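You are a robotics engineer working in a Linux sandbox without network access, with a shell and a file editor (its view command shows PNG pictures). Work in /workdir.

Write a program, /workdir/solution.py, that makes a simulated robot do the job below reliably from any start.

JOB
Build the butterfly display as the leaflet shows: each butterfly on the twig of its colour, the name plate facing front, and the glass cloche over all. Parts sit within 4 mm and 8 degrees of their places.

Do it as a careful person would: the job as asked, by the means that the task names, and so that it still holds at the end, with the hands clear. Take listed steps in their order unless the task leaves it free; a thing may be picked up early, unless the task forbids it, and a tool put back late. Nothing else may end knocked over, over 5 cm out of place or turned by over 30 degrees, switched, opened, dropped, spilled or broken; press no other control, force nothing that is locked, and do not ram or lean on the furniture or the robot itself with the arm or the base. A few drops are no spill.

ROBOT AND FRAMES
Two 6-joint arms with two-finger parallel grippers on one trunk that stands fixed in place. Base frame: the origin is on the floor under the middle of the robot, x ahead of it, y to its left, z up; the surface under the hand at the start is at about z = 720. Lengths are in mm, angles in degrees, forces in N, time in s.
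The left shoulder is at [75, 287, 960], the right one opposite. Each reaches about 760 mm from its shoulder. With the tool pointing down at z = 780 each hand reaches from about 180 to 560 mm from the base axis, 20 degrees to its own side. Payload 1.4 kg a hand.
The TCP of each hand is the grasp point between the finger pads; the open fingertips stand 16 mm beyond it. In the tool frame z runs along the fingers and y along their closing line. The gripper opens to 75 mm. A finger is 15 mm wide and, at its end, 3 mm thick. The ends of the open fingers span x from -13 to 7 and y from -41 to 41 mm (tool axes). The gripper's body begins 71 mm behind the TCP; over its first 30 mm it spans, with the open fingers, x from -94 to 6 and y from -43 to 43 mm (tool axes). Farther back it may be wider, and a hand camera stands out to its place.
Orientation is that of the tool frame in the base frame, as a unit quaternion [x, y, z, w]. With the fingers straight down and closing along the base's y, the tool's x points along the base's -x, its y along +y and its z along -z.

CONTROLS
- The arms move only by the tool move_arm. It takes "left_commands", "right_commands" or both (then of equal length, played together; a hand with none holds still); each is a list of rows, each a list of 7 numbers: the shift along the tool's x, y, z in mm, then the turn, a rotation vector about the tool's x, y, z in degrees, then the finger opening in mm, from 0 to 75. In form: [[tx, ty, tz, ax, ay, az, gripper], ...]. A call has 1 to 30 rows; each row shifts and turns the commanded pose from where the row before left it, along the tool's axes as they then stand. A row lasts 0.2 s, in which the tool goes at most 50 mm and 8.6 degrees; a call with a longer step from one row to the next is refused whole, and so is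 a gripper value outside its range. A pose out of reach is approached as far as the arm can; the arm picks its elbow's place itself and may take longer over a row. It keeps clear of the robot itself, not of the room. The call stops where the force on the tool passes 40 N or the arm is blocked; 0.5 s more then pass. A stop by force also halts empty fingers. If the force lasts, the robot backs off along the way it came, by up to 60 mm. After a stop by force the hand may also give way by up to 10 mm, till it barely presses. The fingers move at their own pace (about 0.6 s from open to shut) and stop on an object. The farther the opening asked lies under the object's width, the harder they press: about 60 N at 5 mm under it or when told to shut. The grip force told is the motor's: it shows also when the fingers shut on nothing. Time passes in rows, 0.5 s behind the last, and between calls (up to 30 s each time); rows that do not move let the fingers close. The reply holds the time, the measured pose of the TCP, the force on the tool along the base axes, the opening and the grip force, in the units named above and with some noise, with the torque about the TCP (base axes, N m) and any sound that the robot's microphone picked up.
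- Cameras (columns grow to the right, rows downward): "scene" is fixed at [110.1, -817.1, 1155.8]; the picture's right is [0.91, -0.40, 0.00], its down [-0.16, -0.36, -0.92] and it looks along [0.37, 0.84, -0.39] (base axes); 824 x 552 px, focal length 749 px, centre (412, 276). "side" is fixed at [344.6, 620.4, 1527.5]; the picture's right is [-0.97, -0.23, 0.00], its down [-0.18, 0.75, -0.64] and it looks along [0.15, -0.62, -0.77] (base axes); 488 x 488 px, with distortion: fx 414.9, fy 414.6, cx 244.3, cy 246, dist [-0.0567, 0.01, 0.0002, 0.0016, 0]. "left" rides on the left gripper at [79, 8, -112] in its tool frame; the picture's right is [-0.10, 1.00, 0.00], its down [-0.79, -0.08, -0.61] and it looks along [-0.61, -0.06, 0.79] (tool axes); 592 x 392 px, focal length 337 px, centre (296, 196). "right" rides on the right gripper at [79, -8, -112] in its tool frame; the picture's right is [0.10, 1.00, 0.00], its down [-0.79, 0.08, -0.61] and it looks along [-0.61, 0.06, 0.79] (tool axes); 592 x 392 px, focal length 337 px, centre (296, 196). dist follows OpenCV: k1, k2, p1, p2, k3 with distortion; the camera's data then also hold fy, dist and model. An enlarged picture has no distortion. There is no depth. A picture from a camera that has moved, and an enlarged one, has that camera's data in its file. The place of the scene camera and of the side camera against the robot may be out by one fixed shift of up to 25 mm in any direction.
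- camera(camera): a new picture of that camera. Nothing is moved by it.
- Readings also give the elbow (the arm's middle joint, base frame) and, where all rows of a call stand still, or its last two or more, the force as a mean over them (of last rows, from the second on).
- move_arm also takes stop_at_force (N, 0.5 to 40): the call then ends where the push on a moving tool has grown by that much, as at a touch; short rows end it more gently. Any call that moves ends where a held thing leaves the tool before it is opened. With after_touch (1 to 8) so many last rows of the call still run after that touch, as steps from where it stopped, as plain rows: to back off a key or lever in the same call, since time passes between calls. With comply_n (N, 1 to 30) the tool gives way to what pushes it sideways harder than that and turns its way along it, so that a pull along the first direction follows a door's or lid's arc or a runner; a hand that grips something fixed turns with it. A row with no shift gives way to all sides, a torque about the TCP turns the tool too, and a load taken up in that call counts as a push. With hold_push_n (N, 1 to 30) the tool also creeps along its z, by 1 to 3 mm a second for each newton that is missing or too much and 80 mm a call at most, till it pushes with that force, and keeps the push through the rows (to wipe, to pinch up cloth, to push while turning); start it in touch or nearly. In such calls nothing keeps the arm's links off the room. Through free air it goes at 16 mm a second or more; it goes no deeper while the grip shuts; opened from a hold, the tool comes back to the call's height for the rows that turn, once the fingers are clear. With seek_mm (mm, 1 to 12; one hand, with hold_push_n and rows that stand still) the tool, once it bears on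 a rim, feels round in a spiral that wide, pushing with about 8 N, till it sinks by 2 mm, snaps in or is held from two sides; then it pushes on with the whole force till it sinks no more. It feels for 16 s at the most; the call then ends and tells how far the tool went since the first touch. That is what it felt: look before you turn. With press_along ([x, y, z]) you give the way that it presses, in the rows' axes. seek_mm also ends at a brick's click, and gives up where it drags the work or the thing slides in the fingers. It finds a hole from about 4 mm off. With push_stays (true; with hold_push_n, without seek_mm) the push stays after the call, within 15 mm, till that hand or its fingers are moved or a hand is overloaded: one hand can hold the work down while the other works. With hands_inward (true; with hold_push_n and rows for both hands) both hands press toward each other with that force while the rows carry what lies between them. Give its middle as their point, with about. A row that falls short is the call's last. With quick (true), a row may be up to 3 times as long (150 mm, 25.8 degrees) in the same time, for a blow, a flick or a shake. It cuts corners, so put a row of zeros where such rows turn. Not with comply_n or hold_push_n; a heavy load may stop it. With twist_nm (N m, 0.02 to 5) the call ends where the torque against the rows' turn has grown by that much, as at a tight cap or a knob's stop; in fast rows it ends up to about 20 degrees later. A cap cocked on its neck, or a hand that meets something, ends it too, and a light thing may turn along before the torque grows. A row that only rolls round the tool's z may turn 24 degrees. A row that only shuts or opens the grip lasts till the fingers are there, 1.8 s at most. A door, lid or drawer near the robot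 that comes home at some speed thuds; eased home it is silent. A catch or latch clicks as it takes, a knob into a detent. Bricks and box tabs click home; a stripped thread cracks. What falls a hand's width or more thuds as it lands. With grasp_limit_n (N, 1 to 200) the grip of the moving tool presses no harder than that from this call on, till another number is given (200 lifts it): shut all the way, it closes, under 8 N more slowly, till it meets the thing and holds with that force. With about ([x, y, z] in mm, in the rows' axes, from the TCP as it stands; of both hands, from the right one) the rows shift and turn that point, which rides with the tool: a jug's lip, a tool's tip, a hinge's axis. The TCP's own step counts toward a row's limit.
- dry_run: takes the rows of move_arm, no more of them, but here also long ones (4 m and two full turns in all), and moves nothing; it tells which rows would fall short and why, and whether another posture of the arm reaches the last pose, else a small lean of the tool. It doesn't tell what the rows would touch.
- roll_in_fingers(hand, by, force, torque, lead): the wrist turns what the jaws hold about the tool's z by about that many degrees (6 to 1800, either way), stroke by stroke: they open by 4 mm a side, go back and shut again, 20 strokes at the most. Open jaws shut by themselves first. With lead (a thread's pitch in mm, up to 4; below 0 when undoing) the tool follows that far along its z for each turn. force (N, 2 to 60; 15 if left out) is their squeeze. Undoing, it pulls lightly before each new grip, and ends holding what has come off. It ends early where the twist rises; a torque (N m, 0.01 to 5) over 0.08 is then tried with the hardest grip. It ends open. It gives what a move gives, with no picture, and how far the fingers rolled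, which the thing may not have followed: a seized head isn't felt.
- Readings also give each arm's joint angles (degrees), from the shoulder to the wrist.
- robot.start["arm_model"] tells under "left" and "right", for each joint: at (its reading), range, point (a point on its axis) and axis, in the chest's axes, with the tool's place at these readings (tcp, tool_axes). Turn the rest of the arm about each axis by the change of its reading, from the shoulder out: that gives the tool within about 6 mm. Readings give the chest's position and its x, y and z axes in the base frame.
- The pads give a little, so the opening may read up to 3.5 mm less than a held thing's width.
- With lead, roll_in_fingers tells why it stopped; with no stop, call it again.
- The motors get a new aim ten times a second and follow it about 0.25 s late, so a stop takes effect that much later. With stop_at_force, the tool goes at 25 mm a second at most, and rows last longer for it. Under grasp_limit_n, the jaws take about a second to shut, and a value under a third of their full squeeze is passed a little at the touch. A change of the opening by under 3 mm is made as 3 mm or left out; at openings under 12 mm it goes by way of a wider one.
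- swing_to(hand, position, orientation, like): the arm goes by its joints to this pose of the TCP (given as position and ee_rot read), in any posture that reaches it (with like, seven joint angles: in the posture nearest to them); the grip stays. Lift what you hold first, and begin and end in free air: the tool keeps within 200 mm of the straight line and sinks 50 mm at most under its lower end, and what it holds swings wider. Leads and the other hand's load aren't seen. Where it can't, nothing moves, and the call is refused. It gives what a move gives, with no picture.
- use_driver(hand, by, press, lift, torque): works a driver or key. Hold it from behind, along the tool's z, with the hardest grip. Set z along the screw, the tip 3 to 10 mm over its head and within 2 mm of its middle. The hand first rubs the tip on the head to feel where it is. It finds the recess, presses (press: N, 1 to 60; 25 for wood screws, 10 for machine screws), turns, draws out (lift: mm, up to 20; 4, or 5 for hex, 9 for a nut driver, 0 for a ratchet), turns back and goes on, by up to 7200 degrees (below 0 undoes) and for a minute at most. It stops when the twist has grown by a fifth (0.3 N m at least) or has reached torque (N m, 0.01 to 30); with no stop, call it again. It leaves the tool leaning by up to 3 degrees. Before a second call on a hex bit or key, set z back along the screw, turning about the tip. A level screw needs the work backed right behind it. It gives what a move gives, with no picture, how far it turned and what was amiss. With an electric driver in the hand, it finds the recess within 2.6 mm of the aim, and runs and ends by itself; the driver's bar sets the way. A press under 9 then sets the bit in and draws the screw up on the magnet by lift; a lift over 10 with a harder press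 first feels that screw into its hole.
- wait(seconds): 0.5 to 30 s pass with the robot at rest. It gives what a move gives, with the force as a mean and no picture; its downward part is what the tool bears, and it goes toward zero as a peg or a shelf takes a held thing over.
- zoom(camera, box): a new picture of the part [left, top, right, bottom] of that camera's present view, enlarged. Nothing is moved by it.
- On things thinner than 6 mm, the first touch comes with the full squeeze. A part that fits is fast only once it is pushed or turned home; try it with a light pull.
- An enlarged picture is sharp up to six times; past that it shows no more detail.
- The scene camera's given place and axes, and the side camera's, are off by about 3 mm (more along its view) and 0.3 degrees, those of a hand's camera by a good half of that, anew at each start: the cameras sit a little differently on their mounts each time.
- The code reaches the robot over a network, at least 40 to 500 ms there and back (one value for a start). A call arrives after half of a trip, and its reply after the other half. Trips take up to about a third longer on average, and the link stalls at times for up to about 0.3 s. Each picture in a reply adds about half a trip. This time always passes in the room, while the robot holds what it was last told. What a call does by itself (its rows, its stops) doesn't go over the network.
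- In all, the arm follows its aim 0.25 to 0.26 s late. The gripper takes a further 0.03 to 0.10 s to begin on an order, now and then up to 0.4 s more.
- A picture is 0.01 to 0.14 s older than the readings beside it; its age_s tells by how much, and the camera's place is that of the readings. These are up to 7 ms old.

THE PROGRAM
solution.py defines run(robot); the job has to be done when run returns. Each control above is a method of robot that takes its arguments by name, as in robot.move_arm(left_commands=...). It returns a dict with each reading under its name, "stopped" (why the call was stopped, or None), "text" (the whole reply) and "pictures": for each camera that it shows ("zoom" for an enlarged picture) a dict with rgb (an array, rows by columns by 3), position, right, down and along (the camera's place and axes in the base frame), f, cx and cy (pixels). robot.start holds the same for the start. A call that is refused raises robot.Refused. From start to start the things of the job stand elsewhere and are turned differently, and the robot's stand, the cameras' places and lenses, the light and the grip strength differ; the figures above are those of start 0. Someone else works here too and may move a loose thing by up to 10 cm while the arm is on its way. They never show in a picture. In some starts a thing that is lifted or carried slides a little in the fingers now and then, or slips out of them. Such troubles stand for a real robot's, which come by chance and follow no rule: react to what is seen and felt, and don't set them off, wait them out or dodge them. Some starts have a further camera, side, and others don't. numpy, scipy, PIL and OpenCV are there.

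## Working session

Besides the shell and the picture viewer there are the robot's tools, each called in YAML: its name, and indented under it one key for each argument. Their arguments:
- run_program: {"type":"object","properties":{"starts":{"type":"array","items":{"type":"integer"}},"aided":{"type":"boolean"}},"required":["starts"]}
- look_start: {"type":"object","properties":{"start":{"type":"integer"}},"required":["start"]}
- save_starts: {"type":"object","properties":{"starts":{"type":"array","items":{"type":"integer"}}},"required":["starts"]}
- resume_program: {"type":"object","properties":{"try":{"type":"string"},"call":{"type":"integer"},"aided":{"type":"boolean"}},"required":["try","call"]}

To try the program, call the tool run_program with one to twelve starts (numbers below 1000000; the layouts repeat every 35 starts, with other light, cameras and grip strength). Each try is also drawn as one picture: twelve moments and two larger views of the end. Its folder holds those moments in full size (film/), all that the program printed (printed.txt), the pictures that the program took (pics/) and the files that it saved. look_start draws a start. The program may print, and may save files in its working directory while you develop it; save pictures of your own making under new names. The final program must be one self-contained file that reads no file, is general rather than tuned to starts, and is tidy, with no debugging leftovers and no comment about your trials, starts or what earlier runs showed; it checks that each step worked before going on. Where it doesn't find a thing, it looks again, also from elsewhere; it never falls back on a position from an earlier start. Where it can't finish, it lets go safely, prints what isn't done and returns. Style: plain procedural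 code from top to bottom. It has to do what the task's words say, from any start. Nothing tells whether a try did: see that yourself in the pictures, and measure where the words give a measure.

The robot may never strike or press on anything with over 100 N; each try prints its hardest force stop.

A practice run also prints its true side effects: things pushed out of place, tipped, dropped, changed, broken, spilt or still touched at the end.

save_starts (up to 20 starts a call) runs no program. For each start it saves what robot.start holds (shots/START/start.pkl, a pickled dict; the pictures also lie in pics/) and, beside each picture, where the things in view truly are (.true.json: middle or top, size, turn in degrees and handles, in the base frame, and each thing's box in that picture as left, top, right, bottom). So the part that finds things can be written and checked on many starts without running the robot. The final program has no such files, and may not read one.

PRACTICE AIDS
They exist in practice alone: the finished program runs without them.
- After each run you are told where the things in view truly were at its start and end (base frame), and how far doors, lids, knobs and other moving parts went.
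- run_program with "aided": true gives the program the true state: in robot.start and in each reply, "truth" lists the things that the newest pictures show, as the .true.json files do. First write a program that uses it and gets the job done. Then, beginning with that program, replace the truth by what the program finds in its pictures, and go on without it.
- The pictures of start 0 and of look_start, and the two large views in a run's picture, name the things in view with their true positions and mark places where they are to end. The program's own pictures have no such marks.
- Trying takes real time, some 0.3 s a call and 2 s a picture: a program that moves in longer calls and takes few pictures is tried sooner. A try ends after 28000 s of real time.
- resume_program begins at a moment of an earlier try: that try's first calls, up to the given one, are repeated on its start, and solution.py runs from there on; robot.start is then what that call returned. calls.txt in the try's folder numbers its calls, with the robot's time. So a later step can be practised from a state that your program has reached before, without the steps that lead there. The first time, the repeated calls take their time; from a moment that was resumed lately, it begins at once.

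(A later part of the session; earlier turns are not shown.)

```bash
cd /workdir && cat src/g_planning.py src/h_handling.py src/z_main.py
```

```text
# ---------------------------------------------------------------- planning

def grips_for(*holds):
    """Ways to hold a part, from (point, width, fingertips' reach past it, cost, headings, pitches)."""
    rows = np.array([(*point, width, bite, cost + abs(pitch) / 15, yaw, pitch)
                     for point, width, bite, cost, headings, pitches in holds
                     for yaw in headings for pitch in pitches], float)
    width, bite, cost, yaw, pitch = rows[:, 3:].T
    return dict(tools=shift(rows[:, :3]) @ pointing(yaw, pitch) @ shift(np.outer(bite - 16, UP)),
                widths=width, costs=cost)


def sleeve_holds(sleeves):
    return [((*polar(radius, angle), top - 5), 12.2, 3, 6 * (radius > 0), range(0, 360, 15), range(-135, 136, 15))
            for radius, angle, top in sleeves.values()]


AROUND, LEANS, FINE_LEANS = range(0, 360, 10), range(-130, 131, 10), range(-130, 131, 5)
GRIPS = {
    "fir cone": grips_for(((0, 0, 23), 20.6, 5, 0, AROUND, LEANS),
                          ((0, 0, 17), 20, 4, 3, AROUND, [*range(-150, -89, 5), *range(90, 151, 5)])),
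    "toadstool": grips_for(((0, 0, 33), 25, 5, 0, AROUND, LEANS),
                           ((0, 0, 17), 12.5, 3, 0, AROUND, [*range(-170, -89, 10), *range(90, 181, 10)])),
    "snail": grips_for(((0, 0, 20), 22, 6, 0, AROUND, LEANS), ((0, 0, 20), 22, 4, 3, AROUND, LEANS)),
    "name plate": grips_for(((0, 0, 22), 5, 5, 0, (90, -90), FINE_LEANS),
                            ((0, 0, 20), 56, -1, 8, (0, 180), FINE_LEANS),
                            ((0, 0, 20), 56, -4, 9, (0, 180), FINE_LEANS)),
    "lower branch": grips_for(((0, 0, 52), 27, 8, 0, AROUND, LEANS), *sleeve_holds(LOWER_SLEEVES)),
    "upper branch": grips_for(((0, 0, 47), 19, 5, 2, AROUND, LEANS), *sleeve_holds(UPPER_SLEEVES)),
    "cloche": grips_for(((0, 0, 202), 26, 11, 0, AROUND, range(-90, 91, 5))),
    **dict.fromkeys(BUTTERFLIES, grips_for(*[
        ((0, 0, height), 12, bite, cost + extra, headings, FINE_LEANS)
        for height, bite, cost in ((17, 2, 0), (18.5, 2, 1), (18, 0, 2))
        for headings, extra in (((90, -90), 0), ((79, 101, -79, -101), 1.5))],
        ((0, 0, 17), 12, 3.5, 6, [*range(-24, 25, 12), *range(156, 205, 12)], LEANS),
        ((0, 0, 44), 3.4, 7, 80, (90, -90), LEANS))),
}
# what each part sits on, where on that, and how deep it goes in
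SEATS = {
    **{name: ("base", shift(*at, -8.7), 8.7) for name, at in RINGS.items()},
    "name plate": ("base", shift(SLOT_X, 0, -9), 9),
    "lower branch": ("base", shift(TRUNK_X, 0, -13.3), 13.3),
    "upper branch": ("lower branch", shift(0, 0, 50.2), 13.8),
    **{colour + " butterfly": (host, shift(*polar(radius, angle), top - 12), 12)
       for host, sleeves in (("lower branch", LOWER_SLEEVES), ("upper branch", UPPER_SLEEVES))
       for colour, (radius, angle, top) in sleeves.items()},
    "cloche": ("base", shift(0, 0, -8.3), 7),
}
ROUND = (*RINGS, "cloche")
LYING_TILT = {"lower branch": 35, "upper branch": 0, "fir cone": 90, "snail": 90, "toadstool": 76}
# the holders on the tray that take each part, and the steps in degrees in which it fits them
SOCKETS = {"name plate": (HOLDERS["name plate"], 180),
           **dict.fromkeys(STANDS, (shift([(*at, -32) for at in STANDS.values()]), 90)),
           **{name: (HOLDERS[name], 20) for name in BUTTERFLIES}}
BACK_OFF, LIFT, CLOCHE_LIFT, SPARE_OPENING = 45.0, 35.0, 200.0, 14.0
TIGHTEST, NEVER, MEETING_POINT = -2.5, -999.0, (440, 0, 1020)


def seat_of(cell, name):
    host, place, _ = SEATS[name]
    return cell["poses"][host] @ place


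def true_seat(cell, name):
    """A part's seat with each branch in the middle of its play."""
    host, place, _ = SEATS[name]
    return (true_seat(cell, host) if host in STANDS else cell["poses"][host]) @ place


def yaws_of(cell, name):
    """By how much a part is turned in its seat, and by how much against the base."""
    return turn_of(inv(np.array([seat_of(cell, name), true_seat(cell, name)])) @ cell["poses"][name])[:, 2]


def reach_merits(cell, name, pose, tools):
    """For each hand and grip, 0 or less: how far the joints stay from their limits at this pose."""
    tools = pose @ tools
    above = np.flatnonzero((tools[:, 2, :3] @ HAND_CORNERS.T).min(axis=1) + tools[:, 2, 3] > TABLE)
    lift = shift(0, 0, CLOCHE_LIFT if name == "cloche" else LIFT)
    stages = np.array([tools[above], tools[above] @ shift(0, 0, -BACK_OFF), lift @ tools[above]])
    merits = np.full((2, len(tools)), NEVER)
    for side, hand in enumerate(HANDS):
        room = joint_room(rough_joints(cell["arms"][hand], stages)).min(axis=0)
        merits[side, above] = np.where(room > 1, np.minimum(room, 12) - 12, NEVER)
    return merits


def fits_hand(name, tool, width):
    """Whether the shut hand touches a part only with its pads."""
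    own = apply(inv(tool), SHAPES[name]["cloud"])
    return all(depth_in(piece, own - place[:3, 3]).max() < -0.1 for piece, place in hand_pieces(width + 2))


def gap_at(arm, tool, width, cloud):
    """The least gap round the shut hand at a pose, and round the open hand on its way there."""
    gap = 6.0
    for back, spare in ((0, 0), (0, SPARE_OPENING), (BACK_OFF / 3, SPARE_OPENING), (BACK_OFF, SPARE_OPENING)):
        if gap > TIGHTEST:
            joints = motor_joints(arm, tool @ shift(0, 0, -back))
            if joint_room(joints) < 0:
                return NEVER
            pieces = arm_pieces(arm, joints, width + spare)
            gap = min(gap, clearance(pieces if spare else pieces[:8], cloud, 6))
    return gap


def rocked(pose, yaws, tilts, yaw_cost):
    """A butterfly's pose turned on its pin and tipped toward the robot, each with its cost."""
    return [(shift(pose[:3, 3]) @ shift(0, 0, 10) @ spin(1, -tilt) @ shift(0, 0, -10) @ frame(pose[:3, :3])
             @ spin(2, yaw), yaw_cost * abs(yaw) + 1.5 * tilt) for yaw in yaws for tilt in tilts]


def starts_for(name, pose):
    """The poses that the grip may be aimed at, each with its cost."""
    return rocked(pose, (0,), (0, 4), 0) if name in BUTTERFLIES and tilt_of(pose) < 15 else [(pose, 0)]


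def ends_for(name, seat):
    """The poses in which a part may go into its seat, each with its cost."""
    if name in BUTTERFLIES:
        return rocked(seat, (0, -3, 3), (0, 2), 2.5)
    return [(pose, 0) for pose in (seat @ UPRIGHTS if name in ROUND else [seat])]


def free_spots(cloud, radius):
    """Up to eight points of the tray, well apart, with more than this radius free round them."""
    spots, found = sheet((-150, -420, 0), (270, 0, 0), (0, 840, 0), 15), []
    free = cKDTree(cloud[:2, (cloud[2] < 180) & (cloud[2] > TRAY + 1)].T).query(spots[:, :2])[0]
    while len(found) < 8 and free.max() > radius:
        found.append(spots[free.argmax()])
        free[norm(spots - found[-1]) < 90] = 0
    return found


def stopovers(cell, name, pose, cloud):
    """Where a part can be set down to be gripped anew: free holders and free places on the tray."""
    others = np.array([middle_of(other, place)[:2] for other, place in cell["poses"].items() if other != name])
    holders, step = SOCKETS.get(name, ((), 360))
    found = [place @ spin(2, yaw) for place in holders if norm(others - place[:2, 3]).min() > 40
             for yaw in range(0, 360, step)]
    attitudes = [frame(pose[:3, :3])] if name not in HOLDERS or (name == "name plate" and tilt_of(pose) > 45) else []
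    attitudes += [spin(1, LYING_TILT[name])] if name in LYING_TILT else []
    for spot in free_spots(cloud, SHAPES[name]["radius"] + 3):
        for attitude, yaw in itertools.product(attitudes, range(0, 360, 20)):
            placed = shift(spot) @ spin(2, yaw) @ attitude @ shift(-SHAPES[name]["middle"])
            found.append(shift(0, 0, -height_over_floor(name, placed)) @ placed)
    return [(pose, 0) for pose in found]


def best_chain(merits, stages):
    """The best (from pose, to pose, grip) moves through stages of poses, with their merit."""
    totals, choices = np.zeros(len(stages[0])), []
    for here, there in zip(stages, stages[1:]):
        held = totals[:, None] + merits[here]
        placed = held.max(axis=0) + merits[there]
        grips, totals = placed.argmax(axis=1), placed.max(axis=1)
        choices.append((here, there, held[:, grips].argmax(axis=0), grips))
    index, chain = totals.argmax(), []
    for here, there, origins, grips in choices[::-1]:
        chain.insert(0, (here[origins[index]], there[index], grips[index]))
        index = origins[index]
    return totals.max(), chain


def plan(cell, name, regrip=False):
    """The next move of a part, or None: into its seat, else to a stopover, else with no end, to be handed over.

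    The more often the part has been tried, the more chance has a say in the grip.
    """
    holder, tries = holder_of(cell, name), cell["tries"][name]
    cloud = obstacles(cell, cell["arms"]["left"], [name], shove=2 * max(tries - 4, 0))
    tools, widths, costs = (GRIPS[name][key] for key in ("tools", "widths", "costs"))
    costs = costs + RANDOM.uniform(0, 6 * max(tries - 1, 0), len(costs))
    if holder:
        tools, widths, costs = np.r_[[inv(holder["held"])], tools], np.r_[holder["width"], widths], np.r_[0, costs]
    now = held_pose(holder) if holder else cell["poses"][name]
    now = shift(0, 0, max(-height_over_floor(name, now), 0)) @ now
    poses, merits, checked = [], np.zeros((0, 2 * len(tools)), np.float32), set()

    def add(options):
        nonlocal merits
        poses.extend(pose for pose, _ in options)
        rows = [(reach_merits(cell, name, pose, tools) - cost - costs / 2).ravel() for pose, cost in options]
        merits = np.vstack([merits, *rows], dtype=np.float32)
        return np.arange(len(poses) - len(options), len(poses))

    def check(row, column):
        side, grip = divmod(column, len(tools))
        checked.add((row, column))
        if not (holder and grip == 0) and not fits_hand(name, tools[grip], widths[grip]):
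            merits[:, [grip, grip + len(tools)]] = NEVER
            return False
        gap = gap_at(cell["arms"][HANDS[side]], poses[row] @ tools[grip], widths[grip], cloud)
        merits[row, column] += 1 - 0.4 * (6 - gap) ** 2 + 8 * min(gap, 0) if gap > TIGHTEST else NEVER
        return gap > TIGHTEST

    def solve(stages):
        for effort in range(2500):
            merit, chain = best_chain(merits, stages)
            fresh = [(row, grip) for *rows, grip in chain for row in rows if (row, grip) not in checked]
            if merit < NEVER / 2 or not fresh:
                return merit - 20 * len(chain), chain
            if all(check(row, grip) for row, grip in fresh):
                for row, grip in fresh:
                    merits[row, grip] += effort / 100
        return NEVER, []

    starts, ends = add(starts_for(name, now)), add(ends_for(name, seat_of(cell, name)))
    if holder:
        column = HANDS.index(holder["hand"]) * len(tools)
        merits[:, len(tools) - column] = merits[starts] = NEVER
        merits[0, column] = 0
        checked.add((0, column))
    merit, chain = (NEVER, []) if regrip else solve([starts, ends])
    if merit < -55 and not (merit > NEVER / 2 and (holder or name in HOLDERS)):
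        stops = add(stopovers(cell, name, now, cloud))
        if holder:
            merits[stops, len(tools) - column] = NEVER
        for count in (1, 2):
            if len(stops) and merit < -55 - 45 * (count - 1):
                merit, chain = max((merit, chain), solve([starts] + [stops] * count + [ends]))
        if not holder:
            picked = solve([starts[:1], starts[:1]])
            merit, chain = max((merit, chain), (picked[0] - (25 if name in BUTTERFLIES else 100), picked[1]))
    if merit < NEVER / 2:
        return None
    start, end, column = chain[0]
    side, grip = divmod(column, len(tools))
    return dict(hand=HANDS[side], tool=tools[grip], width=widths[grip], aim=inv(now) @ poses[start],
                end=None if end in starts else poses[end], final=end in ends, merit=merit)


def plan_hand_over(cell, giver):
    """A pose in free air for the held part, and the other hand's grip on it there: best one that reaches its seat."""
    name, taker, cloud = giver["holds"], other_arm(cell, giver), obstacles(cell, giver)
    tools, widths, costs = (GRIPS[name][key] for key in ("tools", "widths", "costs"))
    ends = [pose for pose, _ in ends_for(name, seat_of(cell, name))]
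    merits = np.array([reach_merits(cell, name, pose, tools)[HANDS.index(taker["hand"])] for pose in ends])
    given, poses = inv(giver["held"]), shift(apply(giver["mount"], MEETING_POINT)) @ ATTITUDES
    hand = cloud_of([(apply(given @ place, piece["skin"][:, :3]), 0)
                     for piece, place in hand_pieces(giver["width"] + SPARE_OPENING)])
    options = []
    for tool, width, cost, merit, end in zip(tools, widths, costs, merits.max(axis=0), merits.argmax(axis=0)):
        pieces = [(piece, tool @ place) for piece, place in hand_pieces(width + SPARE_OPENING)]
        if clearance(pieces, hand, 8, False) >= 8 and fits_hand(name, tool, width):
            stages = [(arm, poses @ grip @ shift(0, 0, -back))
                      for arm, grip in ((giver, given), (taker, tool)) for back in (0, BACK_OFF)]
            rooms = np.min([joint_room(rough_joints(arm, stage)) - 60 * stage[:, 2, 2].clip(0) for arm, stage in stages], 0)
            gap = max(gap_at(taker, ends[end] @ tool, width, cloud) if merit > NEVER / 2 else NEVER, -10)
            if rooms.max() > 4:
                merit = max(merit, -12) + 3 * gap + min(rooms.max(), 12) - cost / 5 + RANDOM.uniform(0, 3)
                options.append((merit, poses[rooms.argmax()], tool, width))
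    if not options:
        raise Trouble("the other hand cannot take it")
    _, pose, tool, width = max(options, key=lambda option: option[0])
    return pose, dict(hand=taker["hand"], tool=tool, width=width, aim=np.eye(4))


# ---------------------------------------------------------------- handling

HOVER, EMPTY, GENTLE_GRIP, FULL_GRIP, CLOCHE_MASS = 12.0, 0.4, 40, 200, 0.54
HELD_DOUBTS = {"cloche": (3, 3, 3, 1.5, 1.5, 0.1), **dict.fromkeys(BUTTERFLIES, (2, 2, 2, 4, 4, 0.2))}
CLOCHE_STAGES = (185, 150, 104, 60, 24)


def check_hold(cell, arm):
    """Notices when the fingers have lost their part, or when it has slid down and they have it by a thinner place."""
    name = arm["holds"]
    if name and arm["width"] < EMPTY:
        cell["hints"][name] = place = tool_of(arm)[:2, 3]
        if name == "cloche":
            seat = seat_of(cell, name)[:3, 3]
            cell["poses"][name] = shift(seat if norm(place - seat[:2]) < 30 else np.r_[place, TRAY])
        arm.update(holds=None, load=0.0)
        raise Trouble("it is not in the fingers")
    if name and arm["width"] < arm["gripped"] - 5:
        slid = shift(0, 0, -30 if name in BUTTERFLIES else -10) @ held_pose(arm)
        arm.update(held=inv(tool_of(arm)) @ slid, gripped=arm["width"])


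def back_off(cell, arm):
    """Opens the fingers a little and draws the hand back along them."""
< truncated lines 285-411 >
...np.sqrt(norm(change[:3, 3]) + tilt_of(change))

    def best_from(poses):
        return max((fit_edges(pictures, name, pose, doubt, blockers, slack=TIGHT) for pose in poses), key=merit)

    rocks = np.zeros((1, 6)) if name == "cloche" else np.r_[np.zeros((1, 6)), 4 * np.eye(6)[3:5], -4 * np.eye(6)[3:5]]
    best = best_from([*moved(start, rocks, top), search(pictures, name, [start], doubt, blockers)[0]])
    for widening in (2, 3, 4):
        if shares_found(best).min() < (0.4 if name == "cloche" else 0.6):
            others = [shift(side * (widening - 1) * step) @ start
                      for side in (-1, 1) for step in (3 * view, 5 * UP) if name != "cloche"]
            fit = best_from([search(pictures, name, [start], widening * doubt, blockers)[0], *others])
            best = fit if merit(fit) > merit(best) + 0.05 else best
    return best


def observe(cell, arm, host, place):
    """The held part's pose against its host as the cameras see it, and how far the arm's readings are out."""
    name, read = arm["holds"], held_pose(arm)
    taken = pictures_of(cell, arm, cell["poses"][host] @ place)
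    taken[0]["pose"] = shift(arm["drift"]) @ taken[0]["pose"]
    pictures = registered(cell, taken, host, placed_pieces(name, read))
    if not pictures and host != "tray":
        raise HostMissing("the %s is not seen where it was" % host)
    if host in STANDS and pictures[0]["adrift"]:
        raise Trouble("its own hand's camera does not make out the %s" % host)
    pictures = pictures or taken
    change = apply(pictures[0]["pose"] @ inv(taken[0]["pose"]), read[:3, 3]) - read[:3, 3]
    for picture in pictures[1:]:
        picture["other_arm"] = [(piece, shift(arm["drift"] + change) @ pose) for piece, pose in picture["other_arm"]]
    fit = fit_held(cell, pictures, name, shift(change) @ read)
    if fit["support"] < 0.33 or (name != "cloche" and shares_found(fit).min() < 0.35):
        raise Trouble("it does not sit in the fingers as expected")
    return fit["pose"], arm["drift"] + change


def measure(cell, arm, host, place):
    """Notes how the part is seen to sit in the fingers; gives the change in mm and degrees."""
    before = held_pose(arm)
    pose, arm["drift"] = observe(cell, arm, host, place)
    arm["held"] = inv(tool_of(arm)) @ pose
    change = inv(before) @ pose
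    return norm(change[:3, 3]), tilt_of(change)


def over(cell, arm, host, place, height):
    """The tool's pose that has the held part at a height over a place on a host."""
    return shift(0, 0, height) @ cell["poses"][host] @ place @ inv(arm["held"])


def line_up(cell, arm, host, place, entry):
    """Brings the held part just over a place on a host, as both cameras see it."""
    travel(cell, arm, motor_joints(arm, over(cell, arm, host, place, entry + HOVER + 8)))
    check_hold(cell, arm)
    settle(cell, arm, over(cell, arm, host, place, entry + HOVER), 2.5, 2)
    rings = [ring(radius, entry + height, sides=5)
             for radius, height in ((5, 1), (5, HOVER / 2), (5, HOVER), (5, HOVER + 5), (8, HOVER + entry + 2))]
    watch(cell, arm, apply(cell["poses"][host] @ place, np.concatenate(rings)), (230, 280, 340, 420, 520))
    for index in range(5):
        distance, angle = measure(cell, arm, host, place)
        stages = np.array([over(cell, arm, host, place, height) for height in (0, entry + 4.5)])
        if angle > 10 or joint_room(rough_joints(arm, stages)).min() < 0:
            raise Trouble("it has turned in the fingers")
        if index and distance < 1 and angle < 1.5:
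            break
        settle(cell, arm, over(cell, arm, host, place, entry + 4.5), 1.2, 4)


def line_up_cloche(cell, arm, place):
    """Lowers the cloche over the display by stages, each after looks at its rim from two sides."""
    offset = held_pose(arm)[:3, 3] - (cell["poses"]["base"] @ place)[:3, 3]
    height = offset[2] if norm(offset[:2]) < 20 else CLOCHE_STAGES[0]
    if norm(offset[:2]) >= 20:
        travel(cell, arm, motor_joints(arm, over(cell, arm, "base", place, height + 3)))
    watch_rim(cell, arm)
    for stage in [height] + [stage for stage in CLOCHE_STAGES if stage < height - 5]:
        for step in np.linspace(height, stage, int((height - stage) / 16) + 2)[1:]:
            settle(cell, arm, over(cell, arm, "base", place, step), 1.5, 3)
        for _ in range(4):
            if measure(cell, arm, "base", place)[0] < 2:
                break
            settle(cell, arm, over(cell, arm, "base", place, stage), 1.2, 4)
        height = stage


def sink(cell, arm, host, place, entry):
    """Lowers the held part into its seat, and sees at two depths that it is going in.

    Once it is in a branch, it takes that to the middle of its play.
    """
    def offset():
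        return (inv(goal) @ held_pose(arm))[:3, 3]

    def aim(height, share):
        approach(cell, arm, goal @ shift(0, 0, height) @ inv(arm["held"]), share)
        check_hold(cell, arm)

    def is_seen_down_to(height):
        pose = observe(cell, arm, host, place)[0]
        seen = (inv(cell["poses"][host] @ place) @ pose)[:3, 3]
        return norm(seen[:2]) < 5 and seen[2] < height

    goal = cell["poses"][host] @ place
    for _ in range(2):
        for index in range(10):
            if norm(offset()[:2]) < 0.45 + 0.07 * index and entry - 0.5 < offset()[2] < entry + 3.5:
                break
            aim(entry + 2, 0.75)
        hovering = arm["aim"]
        for share in (1.0, 0.7):
            if offset()[2] > entry - 4.5 and norm(offset()[:2]) < 3:
                aim(entry - 6, share)
        if offset()[2] < entry - 2:
            break
        drive(cell, arm, hovering, 0.15)
    if offset()[2] < entry - 2 and is_seen_down_to(entry - 2.8):
        middle = (true_seat(cell, host) if host in STANDS else cell["poses"][host]) @ place
        goal = frame(between(goal, middle, 0.6)[:3, :3], middle[:3, 3])
        for share in (1.0, 0.8, 0.8):
            if offset()[2] > 1.5 or (norm(offset()[:2]) > 1.5 and host in STANDS):
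                aim(0.3, share)
        for index in range(3):
            if not is_seen_down_to(3.2):
                break
            if host not in STANDS or abs(yaws_of(cell, host)[1]) < 1.8 or index == 2:
                return
            way = (middle - true_seat(cell, host) @ spin(2, yaws_of(cell, host)[1]) @ place)[:2, 3]
            goal[:2, 3] = held_pose(arm)[:2, 3] + way
            aim(0.3, 1.0)
    drive(cell, arm, hovering, 0.15)
    raise Trouble("it does not go in")


def let_go(cell, arm, pose):
    """Eases the held part's weight off the arm and releases it; it then has this pose."""
    if arm["load"]:
        arm["load"] = 0.0
        for _ in range(2):
            drive(cell, arm, arm["joints"], 0.1)
    cell["poses"][arm["holds"]] = pose
    arm["holds"] = None
    back_off(cell, arm)


def lay(cell, arm, pose):
    """Lays the held part on the tray at this pose, if there is a way there."""
    tool = pose @ inv(arm["held"])
    if not try_travel(cell, arm, motor_joints(arm, shift(0, 0, 25) @ tool)):
        return False
    settle(cell, arm, shift(0, 0, 10) @ tool, 2, 2)
    settle(cell, arm, tool, 1.5, 2)
    let_go(cell, arm, held_pose(arm))
    return True


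def put(cell, arm, move):
    """Takes the held part to the end of a planned move and lets go of it there."""
    name = arm["holds"]
    host, entry = SEATS[name][0] if move["final"] else "tray", SEATS[name][2]
    place = inv(cell["poses"][host]) @ move["end"]
    if not move["final"] and height_over_floor(name, move["end"]) < 1:
        if not lay(cell, arm, move["end"]):
            raise Trouble("there is no clear way to where it can be gripped anew")
        return
    if name == "cloche":
        line_up_cloche(cell, arm, place)
    else:
        line_up(cell, arm, host, place, entry)
    sink(cell, arm, host, place, entry)
    let_go(cell, arm, cell["poses"][host] @ place)


def set_down(cell, arm):
    """Lays the held part on a free place of the tray as it is held, and lets go."""
    name, cloud = arm["holds"], obstacles(cell, arm)
    for spot in free_spots(cloud, 0):
        for yaw, pitch in itertools.product((0, 40, -40), (0, 20, 35)):
            tool = shift(spot) @ pointing(yaw, pitch)
            tool = shift(0, 0, max(-height_over_floor(name, tool @ arm["held"]), TRAY + 22)) @ tool
            if joint_room(rough_joints(arm, tool)) > 3 and gap_at(arm, tool, arm["width"], cloud) > 3:
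                if lay(cell, arm, tool @ arm["held"]):
                    return
    raise Trouble("there is no place to set it down")


def is_seated(cell, name):
    """Whether a part is in its seat; a butterfly that has been tried often, or has passed before, may be turned more."""
    error = inv(seat_of(cell, name)) @ cell["poses"][name]
    tilt, yaw, offset = tilt_of(error), np.abs(yaws_of(cell, name)).max(), apply(error, PIVOT) - PIVOT
    if name == "cloche":
        return norm(offset[:2]) < 5 and offset[2] < 3.2 and tilt < 2
    leeway = np.interp(cell["tries"][name], (1, 6, 9), (5, 6.3, 180)) + 1.5 * (name in cell["done"])
    straight = name in ROUND or yaw < (leeway if name in BUTTERFLIES else 20)
    return norm(offset[:2]) < 4 and offset[2] < 3 and tilt < 10 and straight


def seen_seated(cell, pictures, name):
    """Whether these pictures show a part in its seat."""
    pictures = registered(cell, pictures, SEATS[name][0]) or pictures
    doubt = (2.5, 0.1) if name == "cloche" else (1.5, 3)
    pose, rating = match(cell, pictures, name, cell["poses"][name], doubt, (0.5, 0.08))
    if rating > 0.4:
        cell["poses"][name] = pose
    return rating > 0.4 and is_seated(cell, name)


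def recover(cell, arm, move, trouble, attempt):
    """Lifts a part that did not go in; if its host is missing, makes way and looks for the base."""
    name, missing = arm["holds"], isinstance(trouble, HostMissing)
    if norm(held_pose(arm)[:2, 3] - move["end"][:2, 3]) < 25:
        height = CLOCHE_LIFT if name == "cloche" and (missing or attempt > 3) else 30
        lift(cell, arm, move["end"][2, 3] + height - held_pose(arm)[2, 3])
    if missing:
        if name != "cloche":
            try_travel(cell, arm, REST)
        seek_base(cell)


def deliver(cell, name, move):
    """Puts a held part down, by new plans if need be; gives the move that did it, or None if it was laid aside."""
    for attempt in range(7):
        arm, passing = holder_of(cell, name), not move or move["end"] is None
        try:
            if not passing:
                put(cell, arm, move)
                return move
            hand_over(cell, arm)
        except Trouble as trouble:
            check_hold(cell, arm)
            if not holder_of(cell, name):
                raise
            print("%s: %s; trying again" % (name, trouble))
            if not passing:
                recover(cell, arm, move, trouble, attempt)
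        move = plan(cell, name, regrip=attempt > 3)
    return set_down(cell, holder_of(cell, name))


def install(cell, name):
    """Moves a part once, into its seat or toward it; tells whether it is then seen seated."""
    locate(cell, name)
    if is_seated(cell, name):
        return True
    if name != "cloche":
        mind_cloche(cell, cell["poses"][name][:3, 3])
    move = plan(cell, name)
    if not move:
        raise Trouble("no grip reaches it")
    arm = cell["arms"][move["hand"]]
    take(cell, name, move)
    if not arm["holds"]:
        return True
    lift(cell, arm, CLOCHE_LIFT if name == "cloche" else LIFT)
    move = deliver(cell, name, move)
    if not move or not move["final"]:
        return False
    lookers = [arm] if name == "cloche" else cell["arms"].values()
    return seen_seated(cell, [photograph(cell, each, *focus_of(name, move["end"], 25)) for each in lookers], name)


# --------------------------------------------------------------------- job

STEPS = (("fir cone", "snail", "toadstool", "name plate"),
         ("lower branch",),
         ("blue butterfly", "white butterfly", "green butterfly", "orange butterfly"),
         ("upper branch",),
         ("pink butterfly", "yellow butterfly", "purple butterfly", "teal butterfly", "red butterfly"),
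         ("cloche",))
TRIES = 12


def prepare(cell):
    """Finds the base, learns each arm's errors from it and looks where the parts are."""
    for arm in cell["arms"].values():
        follow(cell, arm, [arm["joints"], REST])
    for _ in range(3):
        find_base(cell)
        if all(calibrate(cell, cell["arms"][hand]) for hand in HANDS[::-1]):
            return take_stock(cell)
    raise Trouble("the hand cameras do not see the base well")


def review(cell):
    """Looks over the display from both sides; small parts that are not seen seated are no longer done."""
    pictures, middle = [], apply(cell["poses"]["base"], (0, 0, 55))
    for arm in cell["arms"].values():
        pictures += look_at(cell, arm, middle, 110, 2, (280, 340, 400))
    follow_base(cell, pictures)
    cell["done"] = [name for name in cell["done"] if name in STANDS or seen_seated(cell, pictures, name)]


def complete(cell, names):
    """Works on these parts until all are seated; a stubborn one waits while the others go in."""
    tries = cell["tries"]
    while any(name not in cell["done"] for name in names):
        name = min((name for name in names if name not in cell["done"]), key=lambda name: tries[name] // 4)
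        if tries[name] >= TRIES:
            raise Trouble("the %s would not go into its place" % name)
        tries[name] += 1
        try:
            if install(cell, name):
                cell["done"].append(name)
                if name in STANDS:
                    seat = seat_of(cell, name)
                    cell["poses"][name] = seat @ spin(2, turn_of(inv(seat) @ cell["poses"][name])[2])
        except Trouble as trouble:
            print("%s: %s" % (name, trouble))
            if holder_of(cell, name):
                raise


def run(robot):
    cell = dict(robot=robot, poses={}, hints={}, done=[], tries=dict.fromkeys(SEATS, 0),
                arms={hand: new_arm(robot.start, hand) for hand in HANDS})
    due = []
    try:
        prepare(cell)
        for step in STEPS:
            due += step
            complete(cell, due)
            if len(step) > 1:
                review(cell)
                complete(cell, due[::-1])
    except (Trouble, robot.Refused) as trouble:
        print("Stopped: %s." % trouble)
    for arm in cell["arms"].values():
        try:
            if arm["holds"]:
                set_down(cell, arm)
            stand_back(cell, arm)
        except (Trouble, robot.Refused) as trouble:
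            print("The %s hand is not clear: %s." % (arm["hand"], trouble))
    missing = [name for step in STEPS for name in step
               if name not in cell["done"] or (name not in ROUND and abs(yaws_of(cell, name)[0]) > 8)]
    print("Not done: %s." % ", ".join(missing) if missing else "The display is complete.")
```

```bash
cd /workdir && cat src/a_geometry.py src/b_shapes.py
```

```text
"""Builds the butterfly display: ornaments and name plate, lower branch, four
butterflies, upper branch, five butterflies, glass cloche.

Lengths are in mm and angles in degrees. Poses are 4x4 matrices in the table
frame: its origin is the middle of the moss as first seen, x points away from
the name plate's slot and z up.
"""
import itertools

import cv2
import numpy as np
from scipy.spatial import ConvexHull, cKDTree
from scipy.spatial.transform import Rotation

HANDS = ("left", "right")
OTHER = {"left": "right", "right": "left"}
UP = np.array([0.0, 0.0, 1.0])
MOSS_HEIGHT, TRAY, TABLE = 765.0, -36.0, -45.0


class Trouble(Exception):
    """A step did not work; the text says how."""


class HostMissing(Trouble):
    """What a part is to go into is not where it was."""


# ---------------------------------------------------------------- geometry

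def turn(vector):
    return Rotation.from_rotvec(np.radians(vector)).as_matrix()


def turn_of(matrix):
    return np.degrees(Rotation.from_matrix(matrix[..., :3, :3]).as_rotvec())


def frame(rotation=np.eye(3), position=(0, 0, 0)):
    rotation, position = np.asarray(rotation), np.asarray(position)
    shape = np.broadcast_shapes(rotation.shape[:-2], position.shape[:-1])
    pose = np.zeros(shape + (4, 4))
    pose[..., :3, :3], pose[..., :3, 3], pose[..., 3, 3] = rotation, position, 1
    return pose


def shift(*position):
    return frame(position=position if len(position) == 3 else position[0])


def spin(axis, angle):
    """Pose turned about coordinate axis 0, 1 or 2; angle may be an array."""
    angle = np.radians(angle)
    pose = np.tile(np.eye(4), np.shape(angle) + (1, 1))
    a, b = (axis + 1) % 3, (axis + 2) % 3
    pose[..., a, a] = pose[..., b, b] = np.cos(angle)
    pose[..., b, a] = np.sin(angle)
    pose[..., a, b] = -np.sin(angle)
    return pose


def twist(vector):
    return frame(turn(vector[3:6]), vector[:3])


def inv(pose):
    return np.linalg.inv(pose)


def apply(pose, points):
    return np.asarray(points, float) @ pose[:3, :3].T + pose[:3, 3]


def norm(vectors):
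    return np.sqrt(np.einsum("...i,...i", vectors, vectors))


def unit(vectors):
    return vectors / np.maximum(norm(vectors), 1e-9)[..., None]


def tilt_of(pose):
    return np.degrees(np.arccos(np.clip(pose[..., 2, 2], -1, 1)))


def heading(vector):
    return np.degrees(np.arctan2(vector[1], vector[0]))


def wrap(angle):
    return (angle + 180) % 360 - 180


def swing(start, end):
    """The least rotation that takes one direction to another."""
    axis = np.cross(start, end) + [1e-9, 0, 0]
    angle = np.degrees(np.arctan2(norm(axis), np.sum(start * end, axis=-1)))
    return turn(unit(axis) * angle[..., None])


def between(start, end, share):
    rotation = start[:3, :3] @ turn(turn_of(inv(start) @ end) * share)
    return frame(rotation, start[:3, 3] + share * (end[:3, 3] - start[:3, 3]))


def pointing(yaw, pitch=0.0, roll=0.0):
    """Tool axes with the fingers down, then pitched toward the heading yaw."""
    return spin(2, yaw) @ spin(1, -np.asarray(pitch)) @ spin(0, roll) @ spin(1, 180)


def least_squares(residuals, start, rounds, soft):
    """Gauss-Newton fit that discounts residuals beyond soft after two rounds."""
    values = np.array(start, float)
    for index in range(rounds):
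        now = residuals(values)
        slopes = np.array([(residuals(values + step) - now) * 1e3
                           for step in np.eye(len(values)) * 1e-3])
        weights = 1 / (1 + (now / soft) ** 2 * (index > 1))
        values -= np.linalg.solve(slopes * weights @ slopes.T, slopes @ (weights * now))
    return values


# -------------------------------------------------------------- kinematics

SHOULDER = {"left": (60, 300, 960.1), "right": (60, -300, 960.1)}
WRIST_TO_TOOL = shift(166.3, 0, -44) @ spin(1, 90)
STRAIGHT_ELBOW = 13.8
JOINT_LOW = np.array([-110, -88, 17, -88, -88, -118])
JOINT_HIGH = np.array([110, 118, 175, 88, 88, 118])
LINK_MASSES = ((1, 1.5, (0, 0, 132)), (2, 1.0, (122, 0, 30)), (3, 0.45, (74, 0, 40)),
               (4, 0.4, (35, 0, 0)), (6, 0.6, (-40, 0, -90)))
JOINT_FLEX = np.array([0, 0.04, 0.02, 0.36, 0.7, 0])
JOINT_PLAY = np.array([0, 0.1, 0, 0.08, 0.08, 0.04])
FIRST_JOINT_PLAY = 0.1
MOTOR_GIVE = np.array([0, 0.72, 0.72, 5.7, 5.7, 0])
# how far friction holds each motor back, and how fast that builds up when the joint turns round
FRICTION_LAG = np.array([0.1, 0.32, 0.14, 0.1, 0.15, 0.1])
FRICTION_RATE = np.array([0.8, 3.5, 1.2, 0.8, 1.1, 1.1])


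def links(hand, joints):
    """Frames of the six links and of the tool, in the robot's frame."""
    q = np.moveaxis(np.asarray(joints, float), -1, 0)
    steps = [shift(SHOULDER[hand]) @ spin(2, q[0]), shift(20, 0, 0) @ spin(1, q[1]),
             shift(0, 0, 264) @ spin(1, q[2] - 90), shift(245, 0, 60) @ spin(1, q[3]),
             shift(74, 0, 0) @ spin(2, q[4]), spin(0, q[5]), WRIST_TO_TOOL]
    return list(itertools.accumulate(steps, np.matmul))


def joints_for(hand, poses):
    """Elbow-up joint angles for tool poses in the robot's frame; NaN beyond reach."""
    wrist = poses @ inv(WRIST_TO_TOOL)
    x, y, z = np.moveaxis(wrist[..., :3, 3] - SHOULDER[hand], -1, 0)
    first = np.degrees(np.arctan2(y, x))
    local = spin(2, -first) @ wrist
    fifth = np.degrees(np.arcsin(np.clip(local[..., 1, 0], -1, 1)))
    sixth = np.degrees(np.arctan2(-local[..., 1, 2], local[..., 1, 1]))
    dip = np.arctan2(-local[..., 2, 0], local[..., 0, 0])
    dip = np.where(dip < -np.pi / 2, dip + 2 * np.pi, dip)
    out, up = np.hypot(x, y) - 20 - 74 * np.cos(dip), z + 74 * np.sin(dip)
    span, forearm = np.hypot(out, up), np.hypot(245, 60)
    with np.errstate(invalid="ignore"):
        at_shoulder = np.arccos((264 ** 2 + span ** 2 - forearm ** 2) / (2 * 264 * span))
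        at_elbow = np.arccos((264 ** 2 + forearm ** 2 - span ** 2) / (2 * 264 * forearm))
    second = np.degrees(np.arctan2(out, up) - at_shoulder)
    third = 180 - np.degrees(at_elbow - np.arctan2(60, 245))
    fourth = np.degrees(dip) - second - third + 90
    return np.stack([first, second, third, fourth, fifth, sixth], axis=-1)


def joint_room(joints):
    """Degrees to the nearest joint limit; the elbow ends where the arm is straight."""
    room = np.minimum(joints - JOINT_LOW, JOINT_HIGH - joints).min(axis=-1)
    return np.nan_to_num(np.minimum(room, (joints[..., 2] - 24) / 3), nan=-99)


def torques_of(hand, joints, masses):
    """The torques in N m that (link, kg, place) masses put on the joints."""
    frames = links(hand, joints)
    torques = np.zeros(np.shape(joints))
    for link, mass, middle in masses:
        place = frames[link] @ np.r_[middle, 1]
        for joint, axis in enumerate((2, 1, 1, 1, 2, 0)[:link + 1]):
            arm, way = place - frames[joint][..., 3], frames[joint][..., axis]
            lever = arm[..., 0] * way[..., 1] - arm[..., 1] * way[..., 0]
            torques[..., joint] += lever * mass * 0.00981
    return torques


def sag(hand, joints, load):
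    """How far the links hang below the motors' angles under their weight and a load (kg)."""
    torques = torques_of(hand, joints, LINK_MASSES + ((6, load, (0, 0, 0)),))
    return JOINT_FLEX * torques + JOINT_PLAY * np.tanh(torques / 0.05)


def give(arm, joints):
    """How far the soft motors yield to the arm's load."""
    return MOTOR_GIVE * torques_of(arm["hand"], joints, [(6, arm["load"], (0, 0, 9))])


def shortfall(arm, joints):
    """What an almost straight arm loses of the lead that its tool has over the readings."""
    first, bend = np.radians(joints[..., 0]), np.radians(joints[..., 2] - STRAIGHT_ELBOW)
    outward = np.abs(arm["lead"][0] * np.cos(first) + arm["lead"][1] * np.sin(first))
    kept = np.clip(22.5 * np.sin(bend) / (outward + 1e-6), 0, 1)
    return np.multiply.outer(1 - kept, np.r_[arm["lead"], 0])


def true_tool(arm, joints):
    """Where the tool truly is in the table frame at these motor angles."""
    bent = joints + arm["offsets"] + sag(arm["hand"], joints, arm["load"])
    bent[..., 0] += arm["play"]
    return arm["mount"] @ shift(-shortfall(arm, joints)) @ links(arm["hand"], bent)[-1]


def rough_joints(arm, poses, rounds=3):
    """Motor angles for tool poses of the table frame, leaving out the sag."""
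    poses, short = inv(arm["mount"]) @ poses, np.zeros(3)
    for _ in range(rounds):
        joints = joints_for(arm["hand"], shift(short) @ poses) - arm["offsets"]
        short = shortfall(arm, joints)
    return joints


def motor_joints(arm, pose):
    """The motor angles that bring the tool to this pose of the table frame."""
    joints = rough_joints(arm, pose, 10)
    joints[0] -= arm["play"]
    return joints - sag(arm["hand"], joints, arm["load"])


# ------------------------------------------------------------------ shapes

def thinned(points, spacing):
    """Indices of about one point for each cube of that size."""
    return np.unique(np.round(points[:, :3] / spacing), axis=0, return_index=True)[1]


def solid(points, colour=None, spacing=2.0, rough=0.0):
    """A convex piece with its planes and with samples of its edges and its skin.

    rough tells by how many mm the real outline may differ from the piece's.
    """
    hull = ConvexHull(points)
    edges, skin = [], []
    for face, corners in enumerate(hull.simplices):
        normal, (a, b, c) = hull.equations[face, :3], hull.points[corners]
        count = int(max(norm(b - a), norm(c - a)) / spacing * 1.5) + 2
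        u, v = np.array(np.triu_indices(count + 1)) / count
        spots = a + np.outer(u, b - a) + np.outer(1 - v, c - a)
        skin.append(np.c_[spots, np.tile(normal, (len(spots), 1))])
        for corner, other in enumerate(hull.neighbors[face]):
            beside = hull.equations[other, :3]
            if other > face and normal @ beside < 0.9999:
                start, end = hull.points[np.delete(corners, corner)]
                count = int(norm(end - start) / spacing) + 1
                edges += [np.r_[start + (end - start) * share, unit(end - start), normal, beside]
                          for share in (np.arange(count) + 0.5) / count]
    skin, corners = np.concatenate(skin), hull.points[hull.vertices]
    middle = (corners.min(axis=0) + corners.max(axis=0)) / 2
    return dict(planes=np.unique(hull.equations.round(4), axis=0), corners=corners,
                middle=np.r_[middle, 1], size=norm(corners - middle).max(), colour=colour, rough=rough,
                edges=np.array(edges), skin=skin[thinned(skin, spacing)])


def ring(radius, height, at=(0, 0), sides=24):
    angles = np.arange(sides) * 2 * np.pi / sides
    return np.c_[at[0] + radius * np.cos(angles), at[1] + radius * np.sin(angles),
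                 np.full(sides, height)]


def lathe(profile, colour=None, at=(0, 0), sides=24, spacing=2.0, rough=0.0):
    """A round piece from (radius, height) pairs."""
    return solid(np.concatenate([ring(*step, at, sides) for step in profile]), colour, spacing, rough)


def disc(radius, height, colour, at=(0, 0)):
    return lathe([(radius, height - 0.03), (radius, height + 0.03)], colour, at)


def box(xs, ys, zs, colour=None, spacing=2.0):
    return solid(list(itertools.product(xs, ys, zs)), colour, spacing)


def slot(x, y, z, half_x, half_y):
    return box((x - half_x, x + half_x), (y - half_y, y + half_y), (z - 0.03, z + 0.03), "hole")


def prism(outline, heights, colour):
    return solid([(*corner, height) for corner in outline for height in heights], colour)


def depth_in(piece, points):
    """How far points lie inside a piece; below zero they lie outside."""
    return -(points @ piece["planes"][:, :3].T + piece["planes"][:, 3]).max(axis=1)


def shape(pieces, *bounds):
    """Joins pieces and keeps the samples that no other piece covers; bounds widen what it rests on."""
    joined = dict(pieces=pieces)
    for kind, cover in (("edges", 0.1), ("skin", 0.01)):
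        samples = np.concatenate([piece[kind] for piece in pieces])
        owner = np.repeat(np.arange(len(pieces)), [len(piece[kind]) for piece in pieces])
        bare = np.max([depth_in(piece, samples[:, :3]) for piece in pieces], axis=0) < cover
        joined[kind], joined[kind + "_owner"] = samples[bare], owner[bare]
    joined["colours"] = np.array([piece["colour"] or "" for piece in pieces])
    joined["rough"] = np.array([piece["rough"] if piece["colour"] else np.inf for piece in pieces])
    corners = np.concatenate([piece["corners"] for piece in pieces] + list(bounds))
    joined["middle"] = (corners.min(axis=0) + corners.max(axis=0)) / 2
    joined["radius"] = norm(corners - joined["middle"]).max()
    joined["hull"] = solid(corners[thinned(corners, 3)], spacing=50)
    joined["cloud"] = joined["skin"][thinned(joined["skin"], 2.5 + joined["radius"] / 150), :3]
    return joined


def key_outline(half):
    """The branches' pegs and sockets: a square with two corners cut off."""
    return np.array([(1, 1), (1, -1), (-0.29, -1), (-1, -0.29), (-1, 0.29), (-0.29, 1)]) * half


def polar(radius, angle):
    return radius * np.array([np.cos(np.radians(angle)), np.sin(np.radians(angle))])


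LOWER_SLEEVES = {"green": (48, -32, 46.8), "white": (48, 32, 46.8),
                 "orange": (52, -90, 46.8), "blue": (52, 90, 46.8)}
UPPER_SLEEVES = {"purple": (0, 0, 70), "teal": (40, -58, 50.4), "pink": (40, 58, 50.4),
                 "red": (40, -132, 50.4), "yellow": (40, 132, 50.4)}
RINGS = {"fir cone": (-34, -43), "toadstool": (-34, 43), "snail": (-34, 0)}
SLOT_X, TRUNK_X = -59.55, 4.0


def branch_shape(trunk, sleeves):
    pieces = trunk + [prism(key_outline(6.5), (0, 12.5), "wood")]
    for colour, (radius, angle, top) in sleeves.items():
        at = polar(radius, angle)
        pieces += [lathe([(6.1, top - 12), (6.1, top)], colour, at),
                   disc(2.4, top, "hole", at),
                   lathe([(5.9, top - 15.5), (5.9, top - 12)], None, at, 12)]
        if radius:
            joints = [apply(spin(2, angle) @ shift(out, 0, height) @ spin(1, 70), ring(size, 0, sides=10))
                      for out, height, size in ((8, top - 26, 5.3), (radius / 2 + 3, top - 21.5, 4.5),
                                                (radius, top - 13, 3.4))]
            pieces += [solid(np.r_[joints[0], joints[1]], "twig", 3, 0.8),
                       solid(np.r_[joints[1], joints[2]], "twig", 3, 0.8)]
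    return shape(pieces)


def butterfly_shape(colour):
    fore = [(1, 39.4), (1, 41.5), (12.1, 57.2), (15.5, 56.7), (18.7, 55), (21, 52.2), (22.2, 48.5),
            (21.8, 45), (20.3, 41.8), (17.8, 39.3)]
    hind = [(1, 41), (2.6, 28.5), (6.5, 27.4), (10.3, 28.3), (13.3, 30.5), (15.2, 33.7), (15.4, 37),
            (14.3, 41)]
    patch = [(2, 36), (4, 30.5), (9, 31), (16.5, 43), (17, 49), (11, 52.5), (2, 41.5)]
    pieces = [lathe([(6, 12), (6, 21.5), (2.7, 25.5)], "brown"),
              lathe([(1.3, 0), (2, 3), (2, 12.5)], "pin", sides=12, spacing=1),
              lathe([(0.9, 25), (1.7, 43), (1.1, 48.3)], "black", sides=8, rough=0.2)]
    for side in (-1, 1):
        for corners, half, shade, rough in ((fore, 0.35, "wing", 0.4), (hind, 0.2, "wing", 0.4),
                                            (patch, 0.4, colour, np.inf)):
            corners = [(x, side * y, z) for y, z in corners for x in (-half, half)]
            pieces.append(solid(corners, shade, rough=rough))
    return shape(pieces)


def ornament_shape(pieces, *bounds):
    return shape([*pieces, lathe([(1.6, 0), (3, 3.5), (3, 9.5)], "wood", sides=16, spacing=1)], *bounds)


def whorl(first, last):
    """The snail's spiral tube between two angles from its mouth."""
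    mouth = apply(shift(3.36, 0, -15.6) @ spin(0, 90), ring(1, 0, sides=16) * (9.25, 7.1, 1))
    return solid(np.concatenate([apply(shift(0, 0, 31.6) @ spin(2, angle), mouth * np.exp(-angle / 706))
                                 for angle in range(first, last + 1, 20 + first // 40)]), "shell", rough=0.3)


def base_shape():
    pieces = [lathe([(73.1, 0), (76, -12)], "moss", sides=90, spacing=6),
              lathe([(99.4, -23), (96.5, -8), (93, -4)], "mahogany", sides=36, spacing=4, rough=np.inf),
              lathe([(95.6, TRAY), (99.3, -30), (100, -22)], "mahogany", sides=96, spacing=6.6, rough=0.4),
              slot(SLOT_X, 0, 0, 3, 28.5), slot(TRUNK_X, 0, 0, 6.9, 6.9)]
    for at, colour in zip(RINGS.values(), ("brown", "red", "yellow")):
        pieces += [disc(6.16, 0.15, colour, at), disc(3.27, 0.18, "hole", at)]
    return shape(pieces)


def tray_shape():
    """The racks and stands that are fixed on the tray."""
    blocks = [((x - 11, x + 11), (y - 95, y + 95), -20) for x, y in RACKS]
    blocks += [((x - 20, x + 20), (y - 20, y + 20), -20) for x, y in STANDS.values()]
    blocks += [((-151, -129), (-36, 36), -24), ((-111, -89), (265, 415), -22)]
    holes = [disc(2.4, -20, "hole", at) for at in RACK_HOLES] + [slot(-140, 0, -24, 3, 28.5)]
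    holes += [slot(x, y, -20, 6.9, 6.9) for x, y in STANDS.values()]
    return shape([box(xs, ys, (TRAY, top), "wood", 3) for xs, ys, top in blocks] + holes)


RACKS = ((55, -215), (-20, -260), (-95, -305))
RACK_HOLES = [(x, y + step) for x, y in RACKS for step in (-75, 0, 75)]
STANDS = {"lower branch": (-85, 190), "upper branch": (75, 180)}
FINGERTIP = [(5.5, 37.5, 15.7), (5.5, 39.9, 15.7), (-6.5, 37.5, 15.5), (6.5, 43.3, -3.9), (6.5, 37.5, -3.9)]
SHAPES = {
    "base": base_shape(),
    "tray": tray_shape(),
    "fingertips": shape([solid([(x, side * y, z) for x, y, z in FINGERTIP], "finger", 1) for side in (-1, 1)]),
    "fir cone": ornament_shape([lathe([(4, 9.3), (8.2, 12.3), (10.3, 17), (10.7, 22), (9.9, 28), (6.9, 36.5),
                                       (2.6, 43)], "scales", rough=1.0)]),
    "toadstool": ornament_shape([lathe([(12.5, 30), (12.3, 33), (9.8, 37), (5, 40), (1, 41)], "red"),
                                 lathe([(6.8, 8), (5.4, 30.5)], "stem")]),
    "snail": ornament_shape([whorl(120, 400), whorl(0, 160), whorl(360, 770), whorl(720, 1500),
                             lathe([(6, 8), (6, 12)], "olive")], ring(11, 12), ring(11, 31)),
    "name plate": shape([box((-2.5, 2.5), (-28, 28), (0, 29), "black"),
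                         box((-2.53, -2.47), (-25, 25), (10, 27), "gold")]),
    "lower branch": branch_shape([lathe([(14.3, 12), (13.8, 38), (12.8, 64)], "bark", spacing=3, rough=0.3),
                                  disc(12.7, 64, "wood"),
                                  prism(key_outline(6.9), (64, 64.06), "hole")], LOWER_SLEEVES),
    "upper branch": branch_shape([lathe([(12.8, 12), (10.8, 33), (8.3, 54.5)], "bark", spacing=3, rough=0.4)],
                                 UPPER_SLEEVES),
    "cloche": shape([lathe([(7, 190), (13, 195), (13, 207), (6, 212.5)], "knob", rough=0.4),
                     lathe([(81.75, 0.47), (81.75, 0.53)], "rim", sides=90, spacing=4),
                     lathe([(83, 1), (83, 128), (77, 149), (59, 167), (32, 179), (5, 183)], None,
                           sides=36, spacing=5)]),
    **{colour + " butterfly": butterfly_shape(colour) for colour in (*LOWER_SLEEVES, *UPPER_SLEEVES)},
}


def finger_pieces(side):
    """One finger with its slide, shut, in the tool's frame."""
    cuts = [(16, -6, 3), (0, -22, 8), (-30, -50, 21), (-57, -96, 28), (-85, -96, 28)]
    return [solid([(x, side * y, z) for z, back, thick in cuts[first:last]
                   for x in (back, 6.5) for y in (0, thick)], spacing=8)
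            for first, last in ((0, 2), (1, 3), (2, 4), (3, 5))]


FINGERS = {side: finger_pieces(side) for side in (-1, 1)}
PALM = [box((-96, 7), (-45, 45), (-100, -68), spacing=12),
        lathe([(30, -85), (30, -195)], at=(-43, 0), sides=10, spacing=12),
        box((62, 104), (-28, 28), (-143, -96), spacing=12),
        box((-20, 70), (-14, 14), (-133, -107), spacing=12)]
ARM_PIECES = {2: box((-35, 280), (-38, 38), (-20, 95), spacing=16),
              3: box((-35, 110), (-38, 38), (-35, 75), spacing=16)}


def hand_pieces(opening):
    """The gripper's pieces, each with its place in the tool's frame."""
    fingers = [(piece, shift(0, side * opening / 2, 0)) for side in FINGERS for piece in FINGERS[side]]
    return fingers + [(piece, np.eye(4)) for piece in PALM]


HAND_CORNERS = np.concatenate([apply(place, piece["corners"]) for piece, place in hand_pieces(30)])


def arm_pieces(arm, joints, opening):
    """The pieces of a whole arm, each with its place in the table frame."""
    frames = links(arm["hand"], joints + arm["offsets"])
    tool = true_tool(arm, joints)
    return ([(piece, tool @ place) for piece, place in hand_pieces(opening)]
            + [(piece, arm["mount"] @ frames[link]) for link, piece in ARM_PIECES.items()])


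def placed_pieces(name, pose):
    """The pieces of a thing that hide what is behind them."""
    return [(piece, pose) for piece in SHAPES[name]["pieces"] if name != "cloche"]
```

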